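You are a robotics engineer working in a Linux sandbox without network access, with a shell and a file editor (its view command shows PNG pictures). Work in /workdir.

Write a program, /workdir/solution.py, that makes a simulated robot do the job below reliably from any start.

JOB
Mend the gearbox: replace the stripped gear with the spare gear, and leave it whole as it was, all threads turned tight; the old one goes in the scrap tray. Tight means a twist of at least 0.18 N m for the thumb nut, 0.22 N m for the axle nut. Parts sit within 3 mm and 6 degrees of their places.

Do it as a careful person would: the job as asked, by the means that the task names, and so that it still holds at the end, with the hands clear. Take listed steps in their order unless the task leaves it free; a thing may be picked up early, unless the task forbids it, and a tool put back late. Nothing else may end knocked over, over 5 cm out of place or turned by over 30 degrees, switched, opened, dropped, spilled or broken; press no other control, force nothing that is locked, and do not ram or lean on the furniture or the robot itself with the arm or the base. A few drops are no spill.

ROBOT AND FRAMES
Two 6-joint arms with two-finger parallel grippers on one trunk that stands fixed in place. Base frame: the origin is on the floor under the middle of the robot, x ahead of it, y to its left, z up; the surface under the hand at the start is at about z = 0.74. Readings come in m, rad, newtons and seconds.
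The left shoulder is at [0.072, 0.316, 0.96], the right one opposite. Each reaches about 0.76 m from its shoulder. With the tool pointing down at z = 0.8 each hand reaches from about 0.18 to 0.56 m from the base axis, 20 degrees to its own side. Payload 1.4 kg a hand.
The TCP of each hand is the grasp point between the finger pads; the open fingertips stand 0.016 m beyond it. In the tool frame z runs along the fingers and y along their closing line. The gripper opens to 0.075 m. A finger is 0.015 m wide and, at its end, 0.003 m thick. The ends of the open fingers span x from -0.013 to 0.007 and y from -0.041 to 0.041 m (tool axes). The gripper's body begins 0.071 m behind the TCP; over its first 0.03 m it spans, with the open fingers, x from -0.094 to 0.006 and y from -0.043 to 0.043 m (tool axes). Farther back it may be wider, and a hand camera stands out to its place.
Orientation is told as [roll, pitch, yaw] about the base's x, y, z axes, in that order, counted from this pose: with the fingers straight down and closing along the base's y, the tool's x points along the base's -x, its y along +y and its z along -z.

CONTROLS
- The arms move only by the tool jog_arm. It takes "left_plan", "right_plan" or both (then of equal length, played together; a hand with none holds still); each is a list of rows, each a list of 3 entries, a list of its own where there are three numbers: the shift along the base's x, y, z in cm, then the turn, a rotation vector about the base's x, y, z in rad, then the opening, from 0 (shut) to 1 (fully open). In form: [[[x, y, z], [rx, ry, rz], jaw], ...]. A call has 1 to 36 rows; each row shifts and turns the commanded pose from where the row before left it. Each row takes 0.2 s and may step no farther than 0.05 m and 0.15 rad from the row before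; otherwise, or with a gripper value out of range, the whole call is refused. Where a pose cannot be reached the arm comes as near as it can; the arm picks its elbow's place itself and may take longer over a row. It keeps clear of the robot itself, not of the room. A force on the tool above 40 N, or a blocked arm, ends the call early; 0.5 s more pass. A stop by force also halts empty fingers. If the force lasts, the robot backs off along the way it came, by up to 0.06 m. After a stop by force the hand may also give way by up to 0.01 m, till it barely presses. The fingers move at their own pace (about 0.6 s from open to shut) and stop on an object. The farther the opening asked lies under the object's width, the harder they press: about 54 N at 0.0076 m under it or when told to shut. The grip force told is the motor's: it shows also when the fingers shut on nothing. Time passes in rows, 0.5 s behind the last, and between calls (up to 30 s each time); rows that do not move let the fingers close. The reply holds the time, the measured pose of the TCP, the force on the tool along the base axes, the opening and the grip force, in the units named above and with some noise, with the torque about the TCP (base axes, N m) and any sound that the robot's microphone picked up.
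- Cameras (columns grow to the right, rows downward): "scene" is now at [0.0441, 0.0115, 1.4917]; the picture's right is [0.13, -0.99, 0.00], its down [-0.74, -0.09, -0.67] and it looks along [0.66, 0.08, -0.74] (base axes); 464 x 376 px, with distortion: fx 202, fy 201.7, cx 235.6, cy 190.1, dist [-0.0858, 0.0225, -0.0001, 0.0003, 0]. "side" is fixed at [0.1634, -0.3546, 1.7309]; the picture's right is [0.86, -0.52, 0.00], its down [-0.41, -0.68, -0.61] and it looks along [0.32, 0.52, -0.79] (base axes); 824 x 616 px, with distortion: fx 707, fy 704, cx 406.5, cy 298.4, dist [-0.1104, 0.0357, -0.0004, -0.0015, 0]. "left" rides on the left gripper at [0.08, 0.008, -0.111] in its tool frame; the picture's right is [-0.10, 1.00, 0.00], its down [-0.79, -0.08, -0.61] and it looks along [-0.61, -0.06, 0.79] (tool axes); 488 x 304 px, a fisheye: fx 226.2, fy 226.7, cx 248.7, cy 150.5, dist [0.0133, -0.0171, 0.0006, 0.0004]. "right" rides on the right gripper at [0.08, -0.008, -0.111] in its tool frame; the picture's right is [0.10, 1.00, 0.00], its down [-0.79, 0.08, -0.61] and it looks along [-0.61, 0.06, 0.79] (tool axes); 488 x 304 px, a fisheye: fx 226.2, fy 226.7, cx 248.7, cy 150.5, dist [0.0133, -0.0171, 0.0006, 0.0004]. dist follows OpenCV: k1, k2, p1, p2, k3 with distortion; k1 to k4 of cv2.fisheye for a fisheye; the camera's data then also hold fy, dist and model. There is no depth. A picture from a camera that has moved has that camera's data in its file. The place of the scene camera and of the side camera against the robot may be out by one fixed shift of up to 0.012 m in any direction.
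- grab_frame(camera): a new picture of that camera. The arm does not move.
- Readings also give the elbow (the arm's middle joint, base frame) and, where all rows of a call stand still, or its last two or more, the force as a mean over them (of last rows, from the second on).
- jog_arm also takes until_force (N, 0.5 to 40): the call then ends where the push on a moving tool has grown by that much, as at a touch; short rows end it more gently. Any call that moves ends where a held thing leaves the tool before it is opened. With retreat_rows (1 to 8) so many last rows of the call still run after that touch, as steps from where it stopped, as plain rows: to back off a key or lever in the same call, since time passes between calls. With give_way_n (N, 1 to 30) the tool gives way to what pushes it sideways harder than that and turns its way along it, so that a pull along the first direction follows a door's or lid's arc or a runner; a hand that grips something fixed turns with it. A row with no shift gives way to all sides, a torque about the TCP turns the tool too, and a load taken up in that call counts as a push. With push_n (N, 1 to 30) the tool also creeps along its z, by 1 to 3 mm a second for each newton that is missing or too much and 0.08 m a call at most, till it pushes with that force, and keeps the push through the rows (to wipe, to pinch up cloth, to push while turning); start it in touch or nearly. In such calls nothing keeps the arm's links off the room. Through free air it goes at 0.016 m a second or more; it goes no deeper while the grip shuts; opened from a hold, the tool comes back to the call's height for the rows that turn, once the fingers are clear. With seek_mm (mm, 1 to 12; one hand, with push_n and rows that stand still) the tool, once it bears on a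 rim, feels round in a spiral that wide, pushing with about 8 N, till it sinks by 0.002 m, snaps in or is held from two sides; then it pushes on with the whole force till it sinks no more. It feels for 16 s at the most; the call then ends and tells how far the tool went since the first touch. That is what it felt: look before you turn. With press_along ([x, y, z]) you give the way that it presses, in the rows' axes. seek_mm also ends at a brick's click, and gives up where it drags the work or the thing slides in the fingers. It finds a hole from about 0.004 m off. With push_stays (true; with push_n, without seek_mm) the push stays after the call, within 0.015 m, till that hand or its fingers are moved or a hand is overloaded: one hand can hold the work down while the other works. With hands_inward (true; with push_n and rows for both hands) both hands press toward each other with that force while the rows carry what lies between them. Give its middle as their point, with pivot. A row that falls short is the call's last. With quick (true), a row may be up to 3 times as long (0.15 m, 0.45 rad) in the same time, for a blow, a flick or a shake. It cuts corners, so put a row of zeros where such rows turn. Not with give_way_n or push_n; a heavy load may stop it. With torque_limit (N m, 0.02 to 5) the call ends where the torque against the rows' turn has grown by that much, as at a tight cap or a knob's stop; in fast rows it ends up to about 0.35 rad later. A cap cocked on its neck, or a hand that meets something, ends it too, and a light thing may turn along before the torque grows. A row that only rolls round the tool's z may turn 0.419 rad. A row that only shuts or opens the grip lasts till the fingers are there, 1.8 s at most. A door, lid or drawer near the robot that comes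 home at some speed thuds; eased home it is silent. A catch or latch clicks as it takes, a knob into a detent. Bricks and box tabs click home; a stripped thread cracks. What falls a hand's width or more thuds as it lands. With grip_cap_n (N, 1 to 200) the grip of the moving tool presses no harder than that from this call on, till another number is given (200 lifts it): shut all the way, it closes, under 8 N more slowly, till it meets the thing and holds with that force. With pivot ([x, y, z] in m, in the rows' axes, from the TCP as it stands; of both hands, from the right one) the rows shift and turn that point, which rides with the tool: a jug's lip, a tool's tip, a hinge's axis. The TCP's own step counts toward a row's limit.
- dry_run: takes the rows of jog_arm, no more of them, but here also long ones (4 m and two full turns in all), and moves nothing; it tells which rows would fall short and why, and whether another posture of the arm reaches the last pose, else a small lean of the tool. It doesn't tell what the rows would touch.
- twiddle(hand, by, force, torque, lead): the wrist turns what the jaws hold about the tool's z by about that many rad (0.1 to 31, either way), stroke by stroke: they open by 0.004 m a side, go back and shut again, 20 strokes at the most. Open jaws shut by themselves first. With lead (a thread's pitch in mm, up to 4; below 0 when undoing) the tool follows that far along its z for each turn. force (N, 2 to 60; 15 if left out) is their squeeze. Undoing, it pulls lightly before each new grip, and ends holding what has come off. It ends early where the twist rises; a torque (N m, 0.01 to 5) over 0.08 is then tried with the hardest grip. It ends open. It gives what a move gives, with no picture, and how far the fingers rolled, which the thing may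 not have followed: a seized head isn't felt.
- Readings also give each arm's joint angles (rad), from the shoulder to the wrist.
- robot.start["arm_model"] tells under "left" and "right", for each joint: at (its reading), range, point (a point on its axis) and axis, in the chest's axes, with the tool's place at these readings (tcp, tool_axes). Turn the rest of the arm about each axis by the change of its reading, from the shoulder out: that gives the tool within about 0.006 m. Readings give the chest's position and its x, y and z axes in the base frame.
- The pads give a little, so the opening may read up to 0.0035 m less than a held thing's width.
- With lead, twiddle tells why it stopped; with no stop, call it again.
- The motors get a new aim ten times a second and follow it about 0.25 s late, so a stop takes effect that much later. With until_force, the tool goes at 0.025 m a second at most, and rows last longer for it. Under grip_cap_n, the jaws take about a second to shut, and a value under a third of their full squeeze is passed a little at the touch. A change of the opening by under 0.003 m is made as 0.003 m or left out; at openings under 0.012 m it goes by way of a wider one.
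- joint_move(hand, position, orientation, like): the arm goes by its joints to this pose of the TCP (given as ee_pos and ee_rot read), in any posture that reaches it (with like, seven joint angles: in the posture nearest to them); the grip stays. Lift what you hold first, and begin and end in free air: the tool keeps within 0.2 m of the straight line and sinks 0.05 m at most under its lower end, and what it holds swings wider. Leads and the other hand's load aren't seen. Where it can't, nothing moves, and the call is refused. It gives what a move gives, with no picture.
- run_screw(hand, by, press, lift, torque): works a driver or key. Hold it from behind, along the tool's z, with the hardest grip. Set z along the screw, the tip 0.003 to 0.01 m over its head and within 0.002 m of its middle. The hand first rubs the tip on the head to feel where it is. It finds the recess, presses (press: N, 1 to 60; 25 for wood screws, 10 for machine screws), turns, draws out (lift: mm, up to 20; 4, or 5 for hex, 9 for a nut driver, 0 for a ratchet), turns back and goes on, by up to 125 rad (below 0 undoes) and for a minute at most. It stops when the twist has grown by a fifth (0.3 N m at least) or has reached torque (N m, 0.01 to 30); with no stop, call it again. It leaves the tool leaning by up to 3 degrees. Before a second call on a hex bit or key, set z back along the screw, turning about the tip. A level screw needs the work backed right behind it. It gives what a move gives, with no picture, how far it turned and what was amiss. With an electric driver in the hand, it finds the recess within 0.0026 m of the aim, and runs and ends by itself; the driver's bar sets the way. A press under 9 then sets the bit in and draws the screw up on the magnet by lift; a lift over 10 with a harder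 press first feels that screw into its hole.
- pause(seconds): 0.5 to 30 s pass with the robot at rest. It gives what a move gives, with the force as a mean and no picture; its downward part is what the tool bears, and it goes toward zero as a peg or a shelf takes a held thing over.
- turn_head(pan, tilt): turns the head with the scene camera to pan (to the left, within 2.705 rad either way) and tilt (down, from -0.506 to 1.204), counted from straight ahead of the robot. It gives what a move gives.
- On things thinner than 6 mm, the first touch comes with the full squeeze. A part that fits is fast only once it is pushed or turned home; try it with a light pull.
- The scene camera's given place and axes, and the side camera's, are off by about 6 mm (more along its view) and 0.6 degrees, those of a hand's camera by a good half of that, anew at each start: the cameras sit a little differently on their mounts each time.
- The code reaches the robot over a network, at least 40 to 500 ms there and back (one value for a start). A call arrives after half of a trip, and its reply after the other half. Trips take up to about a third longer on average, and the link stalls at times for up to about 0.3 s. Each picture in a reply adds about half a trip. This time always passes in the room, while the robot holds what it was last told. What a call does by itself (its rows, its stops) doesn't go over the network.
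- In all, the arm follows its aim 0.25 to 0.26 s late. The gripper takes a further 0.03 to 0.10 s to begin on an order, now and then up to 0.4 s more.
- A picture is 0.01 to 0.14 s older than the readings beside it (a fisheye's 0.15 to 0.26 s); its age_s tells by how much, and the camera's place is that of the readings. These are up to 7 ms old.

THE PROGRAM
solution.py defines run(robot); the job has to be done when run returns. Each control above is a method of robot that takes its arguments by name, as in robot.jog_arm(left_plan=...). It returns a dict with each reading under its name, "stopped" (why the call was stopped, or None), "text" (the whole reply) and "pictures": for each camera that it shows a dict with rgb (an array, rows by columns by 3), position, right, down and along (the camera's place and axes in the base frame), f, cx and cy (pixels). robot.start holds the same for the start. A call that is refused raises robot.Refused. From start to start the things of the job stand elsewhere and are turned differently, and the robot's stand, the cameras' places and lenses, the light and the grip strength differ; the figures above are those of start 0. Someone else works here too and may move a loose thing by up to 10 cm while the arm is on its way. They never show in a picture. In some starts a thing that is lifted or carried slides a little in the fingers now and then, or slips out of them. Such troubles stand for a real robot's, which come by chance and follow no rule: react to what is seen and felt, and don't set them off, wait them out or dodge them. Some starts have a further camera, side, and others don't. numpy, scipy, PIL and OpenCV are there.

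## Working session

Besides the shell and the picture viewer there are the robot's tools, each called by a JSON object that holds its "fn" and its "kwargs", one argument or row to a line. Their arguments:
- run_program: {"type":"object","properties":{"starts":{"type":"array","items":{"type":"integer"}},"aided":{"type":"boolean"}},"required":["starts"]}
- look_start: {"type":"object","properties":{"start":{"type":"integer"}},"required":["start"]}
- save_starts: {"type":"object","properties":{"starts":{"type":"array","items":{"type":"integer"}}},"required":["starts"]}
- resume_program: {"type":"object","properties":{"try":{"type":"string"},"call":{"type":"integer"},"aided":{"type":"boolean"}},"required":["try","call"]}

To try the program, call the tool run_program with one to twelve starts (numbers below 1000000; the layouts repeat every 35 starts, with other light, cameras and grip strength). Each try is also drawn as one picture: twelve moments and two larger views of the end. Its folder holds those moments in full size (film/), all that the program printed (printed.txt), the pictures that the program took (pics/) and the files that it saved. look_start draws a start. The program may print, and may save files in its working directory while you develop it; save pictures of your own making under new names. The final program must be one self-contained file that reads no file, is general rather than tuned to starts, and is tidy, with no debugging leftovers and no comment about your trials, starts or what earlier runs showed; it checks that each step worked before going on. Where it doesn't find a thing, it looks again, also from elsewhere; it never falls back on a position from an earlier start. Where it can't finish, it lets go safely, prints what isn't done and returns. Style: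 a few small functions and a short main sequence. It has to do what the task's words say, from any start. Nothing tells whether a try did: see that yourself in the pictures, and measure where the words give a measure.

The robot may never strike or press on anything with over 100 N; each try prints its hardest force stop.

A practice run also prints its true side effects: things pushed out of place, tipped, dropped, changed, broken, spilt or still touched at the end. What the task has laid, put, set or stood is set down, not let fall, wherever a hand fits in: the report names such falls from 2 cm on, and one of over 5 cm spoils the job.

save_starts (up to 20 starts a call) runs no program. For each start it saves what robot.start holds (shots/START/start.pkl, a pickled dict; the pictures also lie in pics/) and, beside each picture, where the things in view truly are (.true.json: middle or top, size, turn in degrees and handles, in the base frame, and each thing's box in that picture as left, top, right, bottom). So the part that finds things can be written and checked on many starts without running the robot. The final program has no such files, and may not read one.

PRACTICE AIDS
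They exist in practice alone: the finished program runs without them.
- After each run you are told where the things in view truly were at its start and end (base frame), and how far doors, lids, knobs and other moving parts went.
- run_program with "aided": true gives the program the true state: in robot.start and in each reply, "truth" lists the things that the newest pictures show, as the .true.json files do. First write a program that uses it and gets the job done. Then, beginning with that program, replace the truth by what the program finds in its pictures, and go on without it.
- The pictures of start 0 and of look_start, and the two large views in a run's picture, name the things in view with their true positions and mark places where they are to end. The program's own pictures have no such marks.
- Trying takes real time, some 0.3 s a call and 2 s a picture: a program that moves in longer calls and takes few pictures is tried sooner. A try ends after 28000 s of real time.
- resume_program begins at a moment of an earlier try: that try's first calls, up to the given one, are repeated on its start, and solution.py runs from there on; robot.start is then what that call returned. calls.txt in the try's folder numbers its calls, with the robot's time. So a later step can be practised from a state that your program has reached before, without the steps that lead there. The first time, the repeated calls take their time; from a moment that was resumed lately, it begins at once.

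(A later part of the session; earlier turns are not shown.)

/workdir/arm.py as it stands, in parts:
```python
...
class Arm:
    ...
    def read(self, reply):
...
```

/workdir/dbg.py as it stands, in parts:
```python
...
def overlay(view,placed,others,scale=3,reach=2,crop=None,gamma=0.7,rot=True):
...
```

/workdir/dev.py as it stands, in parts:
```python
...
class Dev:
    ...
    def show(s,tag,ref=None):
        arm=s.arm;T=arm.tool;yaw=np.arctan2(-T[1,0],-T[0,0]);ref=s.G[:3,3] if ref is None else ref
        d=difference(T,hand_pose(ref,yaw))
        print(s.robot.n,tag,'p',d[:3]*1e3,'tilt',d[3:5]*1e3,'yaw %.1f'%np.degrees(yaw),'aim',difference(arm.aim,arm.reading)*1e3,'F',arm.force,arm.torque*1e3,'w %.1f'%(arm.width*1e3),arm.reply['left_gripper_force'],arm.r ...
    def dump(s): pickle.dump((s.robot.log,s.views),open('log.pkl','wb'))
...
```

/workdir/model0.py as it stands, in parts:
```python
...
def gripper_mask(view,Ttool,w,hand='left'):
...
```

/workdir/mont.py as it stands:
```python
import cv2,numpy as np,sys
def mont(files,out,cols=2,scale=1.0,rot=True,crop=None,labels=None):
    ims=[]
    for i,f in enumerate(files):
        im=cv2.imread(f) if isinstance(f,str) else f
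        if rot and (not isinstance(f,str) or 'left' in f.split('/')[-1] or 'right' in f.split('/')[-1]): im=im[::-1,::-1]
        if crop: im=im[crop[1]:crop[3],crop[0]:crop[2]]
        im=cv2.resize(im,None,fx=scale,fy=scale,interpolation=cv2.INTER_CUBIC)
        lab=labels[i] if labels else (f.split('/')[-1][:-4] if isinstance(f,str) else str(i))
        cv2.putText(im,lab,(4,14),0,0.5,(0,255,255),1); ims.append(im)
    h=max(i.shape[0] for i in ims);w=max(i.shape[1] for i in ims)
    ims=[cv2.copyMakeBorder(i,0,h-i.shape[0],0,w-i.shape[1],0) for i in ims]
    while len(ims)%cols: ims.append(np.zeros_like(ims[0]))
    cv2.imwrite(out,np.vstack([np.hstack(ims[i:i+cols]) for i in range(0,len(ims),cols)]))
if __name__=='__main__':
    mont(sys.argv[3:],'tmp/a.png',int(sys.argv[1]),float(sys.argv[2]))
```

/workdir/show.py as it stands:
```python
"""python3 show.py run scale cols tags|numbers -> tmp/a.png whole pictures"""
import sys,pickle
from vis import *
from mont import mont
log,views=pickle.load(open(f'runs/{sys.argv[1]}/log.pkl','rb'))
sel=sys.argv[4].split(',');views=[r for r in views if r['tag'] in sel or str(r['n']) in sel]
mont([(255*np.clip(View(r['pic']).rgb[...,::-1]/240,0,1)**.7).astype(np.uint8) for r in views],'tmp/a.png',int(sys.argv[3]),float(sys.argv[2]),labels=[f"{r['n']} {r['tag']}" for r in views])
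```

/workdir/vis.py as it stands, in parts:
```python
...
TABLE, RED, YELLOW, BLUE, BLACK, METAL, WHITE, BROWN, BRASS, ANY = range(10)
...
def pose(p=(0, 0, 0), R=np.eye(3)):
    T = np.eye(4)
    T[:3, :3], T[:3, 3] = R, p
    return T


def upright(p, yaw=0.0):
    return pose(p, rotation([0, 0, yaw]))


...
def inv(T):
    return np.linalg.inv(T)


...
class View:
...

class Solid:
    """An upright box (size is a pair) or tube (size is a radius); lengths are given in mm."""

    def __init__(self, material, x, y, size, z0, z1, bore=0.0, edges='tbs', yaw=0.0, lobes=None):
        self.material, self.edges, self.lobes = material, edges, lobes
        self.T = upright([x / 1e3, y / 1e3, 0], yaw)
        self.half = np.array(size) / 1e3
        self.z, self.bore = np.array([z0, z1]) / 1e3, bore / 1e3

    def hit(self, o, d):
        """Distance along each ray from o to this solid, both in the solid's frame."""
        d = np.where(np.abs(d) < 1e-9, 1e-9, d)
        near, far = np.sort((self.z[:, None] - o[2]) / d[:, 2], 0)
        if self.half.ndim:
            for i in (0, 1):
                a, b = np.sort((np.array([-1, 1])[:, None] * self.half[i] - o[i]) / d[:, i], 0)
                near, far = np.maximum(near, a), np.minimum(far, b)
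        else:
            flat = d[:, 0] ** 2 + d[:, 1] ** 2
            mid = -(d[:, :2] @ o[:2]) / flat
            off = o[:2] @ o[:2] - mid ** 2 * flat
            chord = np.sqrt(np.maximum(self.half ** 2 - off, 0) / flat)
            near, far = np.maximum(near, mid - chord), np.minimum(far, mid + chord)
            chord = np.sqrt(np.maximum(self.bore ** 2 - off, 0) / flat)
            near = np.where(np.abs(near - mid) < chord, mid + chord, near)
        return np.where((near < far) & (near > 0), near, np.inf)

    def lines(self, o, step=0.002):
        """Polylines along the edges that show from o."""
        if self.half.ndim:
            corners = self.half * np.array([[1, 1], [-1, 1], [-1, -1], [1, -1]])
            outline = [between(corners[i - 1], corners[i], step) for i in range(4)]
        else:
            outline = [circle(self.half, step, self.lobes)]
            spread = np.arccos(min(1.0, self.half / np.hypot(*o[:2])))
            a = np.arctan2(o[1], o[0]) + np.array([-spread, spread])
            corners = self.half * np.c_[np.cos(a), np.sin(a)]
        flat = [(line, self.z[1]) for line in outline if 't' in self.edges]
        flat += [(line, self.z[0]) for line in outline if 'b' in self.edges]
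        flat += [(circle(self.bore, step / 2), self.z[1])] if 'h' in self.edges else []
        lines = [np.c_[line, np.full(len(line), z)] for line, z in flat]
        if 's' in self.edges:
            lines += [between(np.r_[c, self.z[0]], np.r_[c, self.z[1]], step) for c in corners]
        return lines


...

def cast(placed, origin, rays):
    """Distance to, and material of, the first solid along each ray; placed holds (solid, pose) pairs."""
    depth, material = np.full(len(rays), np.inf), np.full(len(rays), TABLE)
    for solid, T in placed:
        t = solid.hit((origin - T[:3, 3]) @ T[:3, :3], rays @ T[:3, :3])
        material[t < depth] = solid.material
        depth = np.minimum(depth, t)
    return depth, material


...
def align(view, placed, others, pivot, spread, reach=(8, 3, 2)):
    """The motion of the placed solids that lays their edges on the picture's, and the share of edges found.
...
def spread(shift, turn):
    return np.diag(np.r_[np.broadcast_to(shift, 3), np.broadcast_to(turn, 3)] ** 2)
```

View /workdir/tmp/b.png

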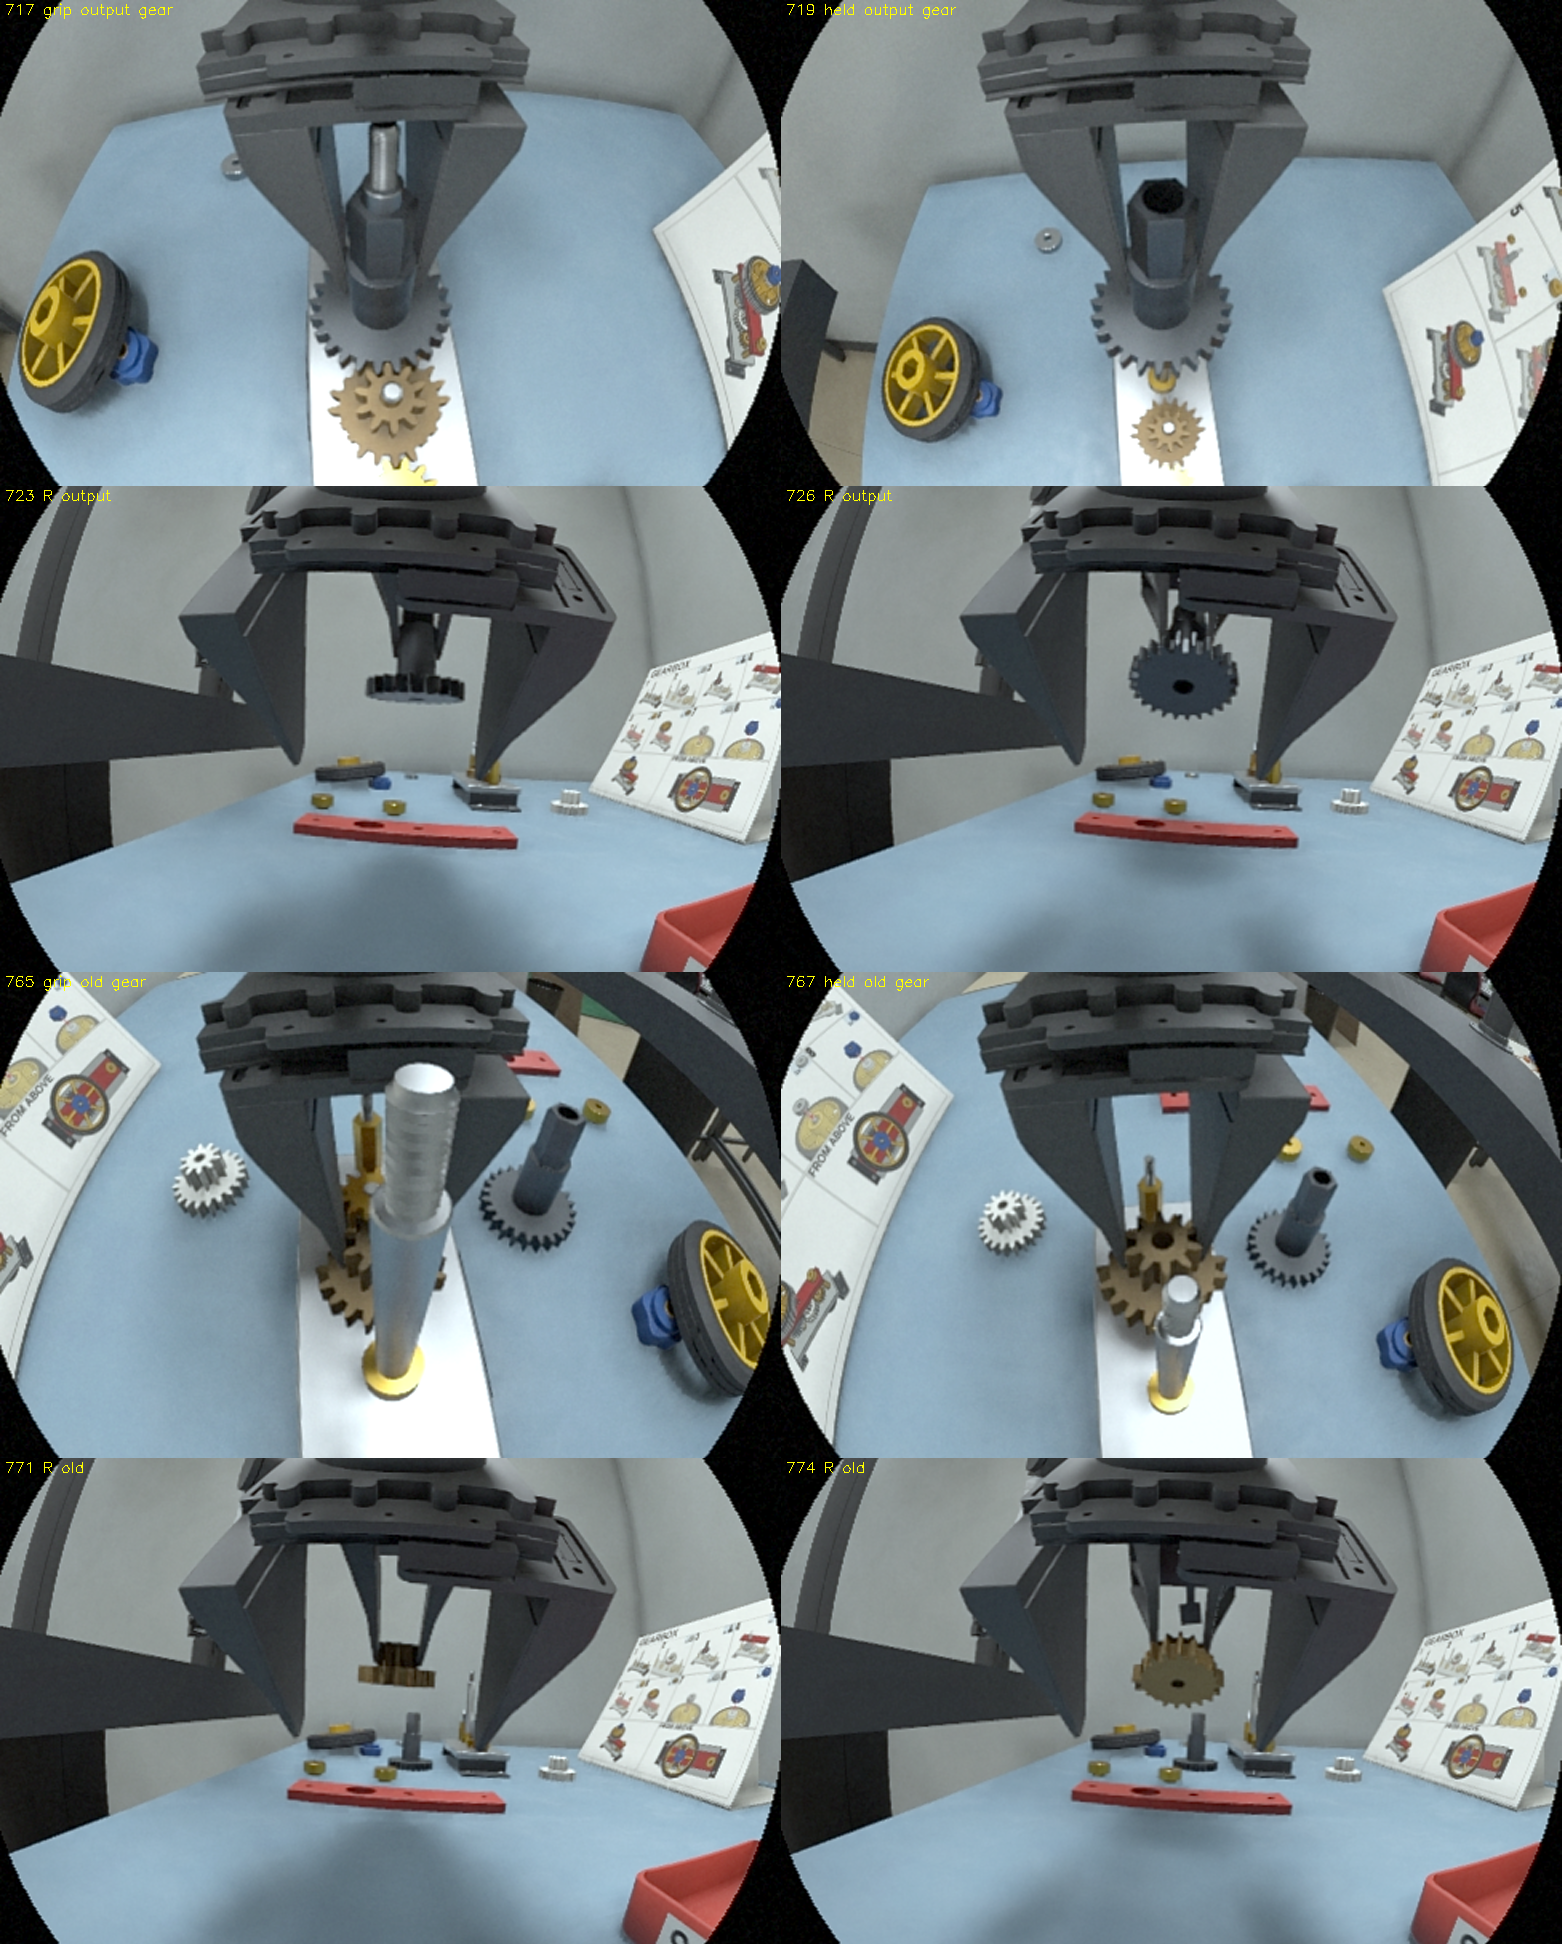

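View /workdir/tmp/a.png

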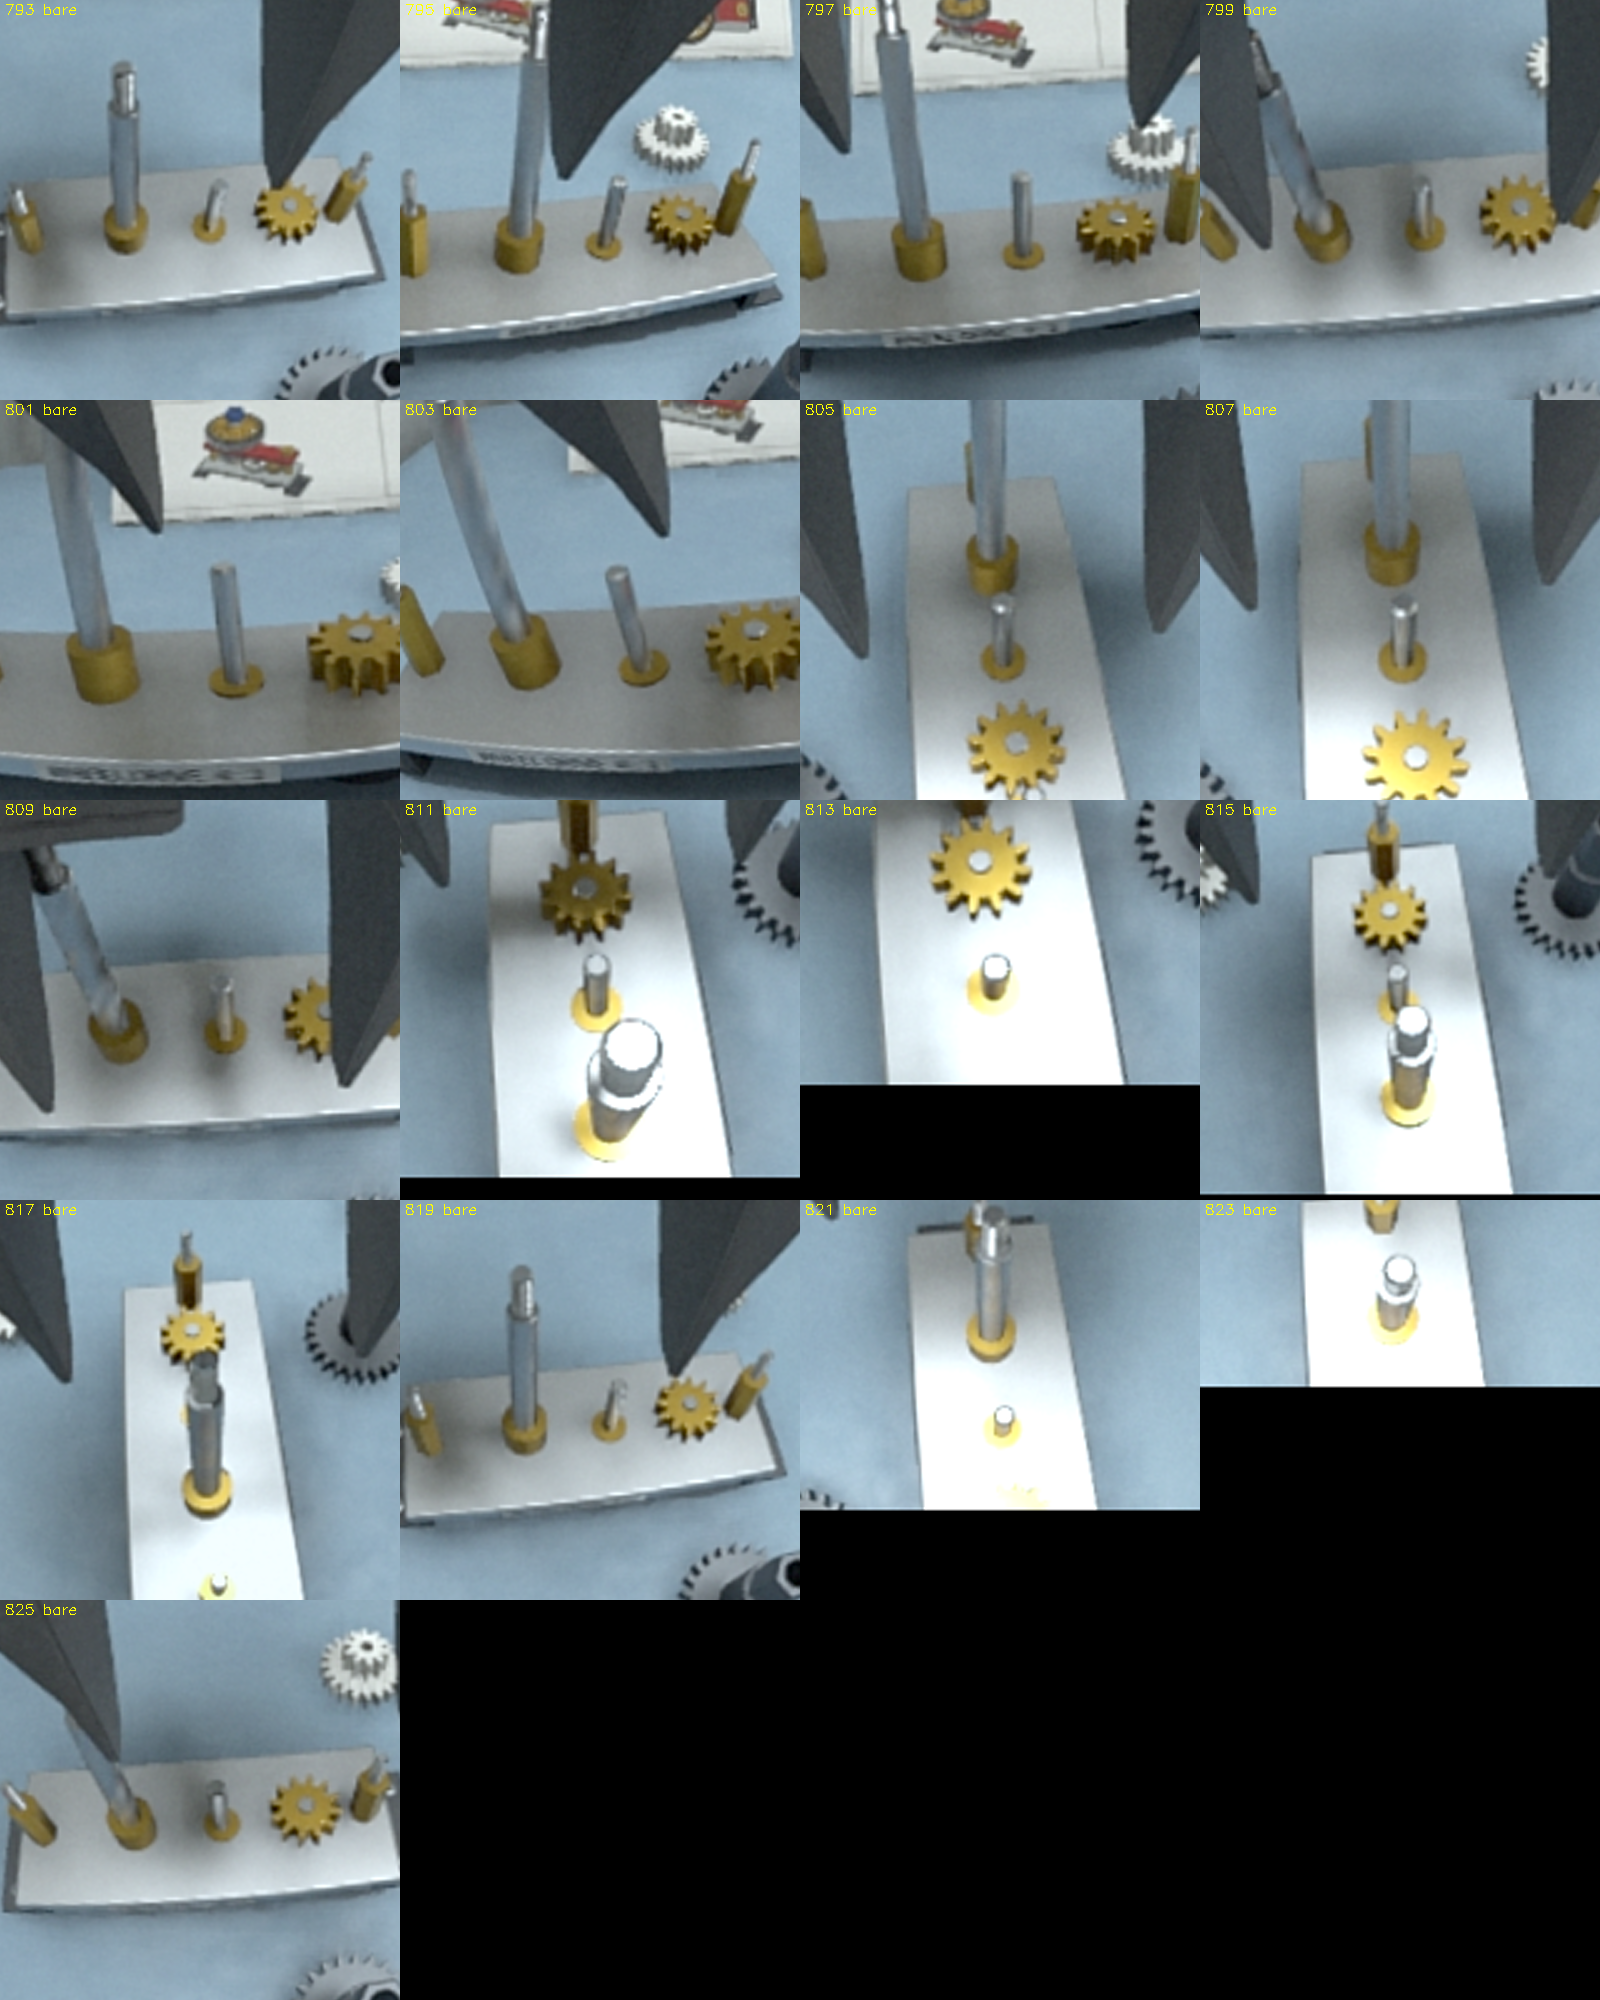

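```bash
cd /workdir
python3 - <<'EOF'
s=open('vis.py').read()
a=s.index("class Solid:");b=s.index("def cast(")
s=s[:a]+'''class Solid:
    """An upright box (size is a pair of half widths) or tube (size is a radius, or gives it by angle); in mm.

    edges names those that show well: top, bottom, sides and the hole's rim."""

    def __init__(self, material, size, z0, z1, edges='tbs', x=0.0, y=0.0, yaw=0.0, bore=0.0):
        self.material, self.edges, self.T = material, edges, upright([x / 1e3, y / 1e3, 0], yaw)
        self.z, self.bore = np.array([z0, z1]) / 1e3, bore / 1e3
        self.half = np.array(size) / 1e3 if isinstance(size, tuple) else None
        self.profile = size if callable(size) else None
        if self.half is None:
            self.outline = ring(size)
        else:
            corners = self.half * np.array([[1, 1], [-1, 1], [-1, -1], [1, -1], [1, 1]])
            self.outline = np.vstack([between(a, b)[:-1] for a, b in zip(corners, corners[1:])] + [corners[0]])
        self.radius = np.linalg.norm(self.outline, axis=1).max()
        self.rims = [at_height(self.outline, z) for z, key in zip(self.z, 'bt') if key in edges]
        self.rims += [at_height(ring(bore), self.z[1])] if 'h' in edges else []

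    def hit(self, o, d):
        """Distance along each ray from o to this solid, both in the solid's frame."""
        d = np.where(np.abs(d) < 1e-9, 1e-9, d)
        near, far = np.sort((self.z[:, None] - o[2]) / d[:, 2], 0)
        if self.half is not None:
            for i in (0, 1):
                a, b = np.sort((np.array([-1, 1])[:, None] * self.half[i] - o[i]) / d[:, i], 0)
                near, far = np.maximum(near, a), np.minimum(far, b)
        else:
            flat = d[:, 0] ** 2 + d[:, 1] ** 2
            mid = -(d[:, :2] @ o[:2]) / flat
            off = o[:2] @ o[:2] - mid ** 2 * flat
            chord = np.sqrt(np.maximum(self.radius ** 2 - off, 0) / flat)
            near, far = np.maximum(near, mid - chord), np.minimum(far, mid + chord)
            chord = np.sqrt(np.maximum(self.bore ** 2 - off, 0) / flat)
            near = np.where(np.abs(near - mid) < chord, mid + chord, near)
        near = np.where((near < far) & (near > 0), near, np.inf)
        if self.profile:
            i = np.flatnonzero(np.isfinite(near))
            t = near[i] + (far[i] - near[i]) * np.linspace(0, 1, 10)[:, None] ** 2
            x, y = o[0] + t * d[i, 0], o[1] + t * d[i, 1]
            near[i] = np.where(np.hypot(x, y) < self.profile(np.arctan2(y, x)) / 1e3, t, np.inf).min(0)
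        return near

    def lines(self, o):
        """Polylines along the edges that may show from o."""
        if 's' not in self.edges:
            return self.rims
        rays = self.outline - o[:2]
        bearing = (rays @ [-o[1], o[0]]) / np.linalg.norm(rays, axis=1)
        corners = self.outline[[bearing.argmin(), bearing.argmax()]]
        return self.rims + [between(np.r_[c, self.z[0]], np.r_[c, self.z[1]]) for c in corners]


COUNTS = None
def count(n):
    if COUNTS is None: return n
    return COUNTS(n)


def between(a, b):
    return np.linspace(a, b, count(max(3, int(np.linalg.norm(b - a) / 0.002))) + 1)


def ring(radius):
    """A closed line with evenly spaced points; radius (mm) is a number or gives it by angle."""
    a = np.linspace(0, 2 * np.pi, 1441)
    line = np.c_[np.cos(a), np.sin(a)] * np.reshape(radius(a) if callable(radius) else radius, (-1, 1)) / 1e3
    length = np.r_[0, np.cumsum(np.linalg.norm(np.diff(line, axis=0), axis=1))]
    even = np.linspace(0, length[-1], count(max(24, int(length[-1] / (0.0012 if callable(radius) else 0.002)))) + 1)
    return np.c_[np.interp(even, length, line[:, 0]), np.interp(even, length, line[:, 1])]


def at_height(line, z):
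    return np.c_[line, np.full(len(line), z)]


def hexagon(flat):
    return lambda a: flat / np.cos((a + np.pi / 6) % (np.pi / 3) - np.pi / 6)


def toothed(count, root, tip, top=0.1, foot=0.3):
    return lambda a: np.interp(np.abs((a * count / (2 * np.pi) + 0.5) % 1 - 0.5), [top, foot], [tip, root])


'''+s[b:]
open('vis.py','w').write(s)
EOF
cat > model1.py <<'EOF'
from vis import *
S=Solid
P0=dict(px=37.,py0=-126.6,py1=61.4,pz=768.,pz0=762.,fx=34.4,fy0=-146.7,fy1=81.5,fz=742.,sx=22.,sy0=-136.4,sy1=71.1,sr=3.6,
 ny0=-113.,ny1=47.7,hf=5.5,hz=804.,hyaw=0.,st=2.9,stz=821.5,cr=10.,cz=788.,ar=6.,az=873.,tr=3.9,tz=891.,gy=-42.8,wr=8.,wz=772.,gr=4.,gz=812.,
 my=-83.,m0=12.,m1=17.3,mz=784.,mtop=10.,mfoot=30.,myaw=5.2,mh=4.,
 o0=27.,o1=32.3,oz=12.,otop=10.,ofoot=30.,oyaw=0.,osr=12.,osz=48.,ohf=9.3,ohz=78.,ob=6.5,
 b0=22.,b1=27.3,bz=12.,s0=9.5,s1=14.8,sz=29.,stop=10.,sfoot=30.,syaw=0.,byaw=0.,gb=4.4,
 bx=21.,by0=-127.,by1=61.5,bz0=0.5,bz1=10.,bh=12.7,bp=4.5,bs=3.6,bdy=0.5,
 nr=13.1,nz0=4.5,nz1=15.,nb=3.2,
 wt=59.9,wt0=4.9,wt1=20.2,wro=49.,wri=44.8,wrz=24.3,wh=18.7,whz=36.,ws=2.5,wsz=20.,wsz0=4.,wb=10.5,
 spr=14.5,spz=9.,spb=4.5,spz0=873.,kr=18.,ka=1.7,kz0=5.7,kz1=18.7,kb=4.2,kc=5.8,kyaw=-6.28)
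class NS:
    def __init__(s,d): s.__dict__.update(d)
def shapes(p,only=None):
    P=NS(p);R=np.pi/2
    gear=lambda m,e:[S(m,toothed(20,P.b0,P.b1,P.otop/100,P.ofoot/100),0,P.bz,e,yaw=P.byaw/20),S(m,toothed(10,P.s0,P.s1,P.stop/100,P.sfoot/100),P.bz,P.sz,'th',yaw=P.syaw/20,bore=P.gb)]
    nut=lambda:[S(BRASS,P.nr,P.nz0,P.nz1,'tbsh',bore=P.nb),S(BRASS,7,0,P.nz0,'')]
    d={'base':lambda:[S(METAL,(P.px,(P.py1-P.py0)/2),P.pz0,P.pz,'t',y=(P.py0+P.py1)/2),
        S(BLACK,(P.fx,15),740,P.fz,'t',y=P.fy0+15),S(BLACK,(P.fx,15),740,P.fz,'t',y=P.fy1-15),S(BLACK,(P.fx,5),740,762,'',y=-121),S(BLACK,(P.fx,5),740,762,'',y=56),
        *[S(METAL,P.sr,742,743,'t',x,y) for x in(-P.sx,P.sx) for y in(P.sy0,P.sy1)],
        *[S(BRASS,hexagon(P.hf),P.pz,P.hz,'tbs',y=y,yaw=P.hyaw/20) for y in(P.ny0,P.ny1)],*[S(METAL,P.st,P.hz,P.stz,'ts',y=y) for y in(P.ny0,P.ny1)],
        S(BRASS,P.cr,P.pz,P.cz),S(METAL,P.ar,P.cz,P.az),S(METAL,P.tr,P.az,P.tz,'ts'),S(BRASS,P.wr,P.pz,P.wz,'tb',y=P.gy),S(METAL,P.gr,P.wz,P.gz,y=P.gy)],
     'pinion':lambda:[S(BRASS,toothed(12,P.m0,P.m1,P.mtop/100,P.mfoot/100),772,P.mz,'t',y=P.my,yaw=P.myaw/20),S(METAL,P.mh,P.mz,P.mz+.5,'t',y=P.my)],
     'output gear':lambda:[S(BLACK,toothed(24,P.o0,P.o1,P.otop/100,P.ofoot/100),0,P.oz,'t',yaw=P.oyaw/20),S(BLACK,P.osr,P.oz,P.osz),S(BLACK,hexagon(P.ohf),P.osz,P.ohz,'tsh',yaw=R,bore=P.ob)],
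     'old gear':lambda:gear(BROWN,''),'new gear':lambda:gear(WHITE,'t'),
     'bridge':lambda:[S(RED,(P.bx,(P.by1-P.by0)/2),P.bz0,P.bz1,y=(P.by0+P.by1)/2),*[S(ANY,r,P.bz1,P.bz1+.05,'t',y=y) for r,y in((P.bh,0),(P.bp,P.gy),(P.bs,P.ny0),(P.bs,P.ny1))]],
     'near nut':nut,'far nut':nut,
     'wheel':lambda:[S(BLACK,P.wt,P.wt0,P.wt1,bore=P.wro),S(YELLOW,P.wro,0,P.wrz,'th',bore=P.wri),S(YELLOW,P.wh,0,P.whz,'ts'),S(ANY,hexagon(P.wb),P.whz,P.whz+.05,'t',yaw=R),
        *[S(YELLOW,(P.ws,P.wri),P.wsz0,P.wsz,'t',yaw=k*np.pi/3) for k in range(3)]],
     'spacer':lambda:[S(METAL,P.spr,0,P.spz,'tbsh',bore=P.spb)],
     'axle nut':lambda:[S(BLUE,lambda a:P.kr+P.ka*np.cos(5*a),P.kz0,P.kz1,'tb',yaw=P.kyaw/20),S(BRASS,P.kc,0,P.kz1+.05,'th',bore=P.kb),S(BLUE,10,0,P.kz0,'')]}
    return {k:f() for k,f in d.items() if only is None or k in only}
def seats(p,moved=False):
    return {'base':(0,0,0),'pinion':(0,0,0),'old gear':(0,p['gy'],772),'output gear':(0,0,788),'bridge':(0,p['bdy']*moved,804),'near nut':(0,p['ny0'],814),'far nut':(0,p['ny1'],814),'wheel':(0,0,836),'spacer':(0,0,p['spz0']),'axle nut':(0,0,882)}
G=np.array([.507,.35,0])
def scene(p,on,moved=False):
    sh=shapes(p,on);se=seats(p,moved)
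    return [(s,pose(G+np.array(se[n])/1e3)@s.T) for n in on for s in sh[n]]
EOF
cat > t10.py <<'EOF'
from model1 import *
from model0 import gripper_mask
import pickle,dbg
from mont import mont
items=[]
for run,tags in (('012',['nonut']),('013',['nospacer','nowheel']),('015',['nonear']),('016',['nonuts','nobridge']),('017',['nooutput','bare'])):
    log,views=pickle.load(open(f'runs/{run}_start0/log.pkl','rb'))
    for r in views:
        if r['tag'] in tags:
            v=View(r['pic']);v.T=r['T'];gripper_mask(v,r['tool'],r['width']);items.append((v,r['on']+['pinion'],int(run)>13,r['n']))
print(len(items))
ims=[]
for v,on,mv,n in items:
    pl=scene(P0,on,mv);D,q,H=align(v,pl,[],G+[0,-.04,.8],spread(.003,.015),(8,4,2));v.T=inv(D)@v.T
    print(n,round(q,2),end='; ')
    if n in (268,316,365,677,689,801,807,811): ims.append(dbg.overlay(v,pl,[],3,crop='auto'))
mont(ims,'tmp/a.png',2,1,rot=False)
pickle.dump([(v.pic,v.T,v.free,on,mv,n) for v,on,mv,n in items],open('tmp/items.pkl','wb'))
EOF
time python3 t10.py
```

```text
85
264 0.74; 266 0.76; 268 0.74; 270 0.71; 272 0.69; 274 0.77; 276 0.82; 278 0.65; 280 0.67; 282 0.64; 310 0.77; 312 0.76; 314 0.71; 316 0.72; 318 0.81; 320 0.66; 322 0.75; 324 0.77; 351 0.7; 353 0.65; 355 0.51; 357 0.45; 359 0.73; 361 0.64; 363 0.69; 365 0.64; 367 0.64; 369 0.68; 371 0.69; 373 0.71; 375 0.66; 377 0.73; 505 0.69; 507 0.72; 509 0.67; 511 0.63; 513 0.56; 515 0.69; 517 0.72; 519 0.57; 634 0.72; 636 0.68; 638 0.62; 640 0.47; 673 0.6; 675 0.58; 677 0.48; 679 0.58; 681 0.63; 683 0.63; 685 0.49; 687 0.54; 689 0.54; 691 0.58; 693 0.59; 695 0.42; 697 0.54; 699 0.44; 701 0.58; 703 0.6; 705 0.48; 744 0.7; 746 0.68; 748 0.59; 750 0.67; 752 0.67; 754 0.66; 756 0.68; 793 0.75; 795 0.72; 797 0.62; 799 0.73; 801 0.6; 803 0.65; 805 0.66; 807 0.74; 809 0.76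; 811 0.68; 813 0.71; 815 0.71; 817 0.74; 819 0.75; 821 0.74; 823 0.74; 825 0.73; 
real	0m12.448s
user	0m11.314s
sys	0m1.268s
```

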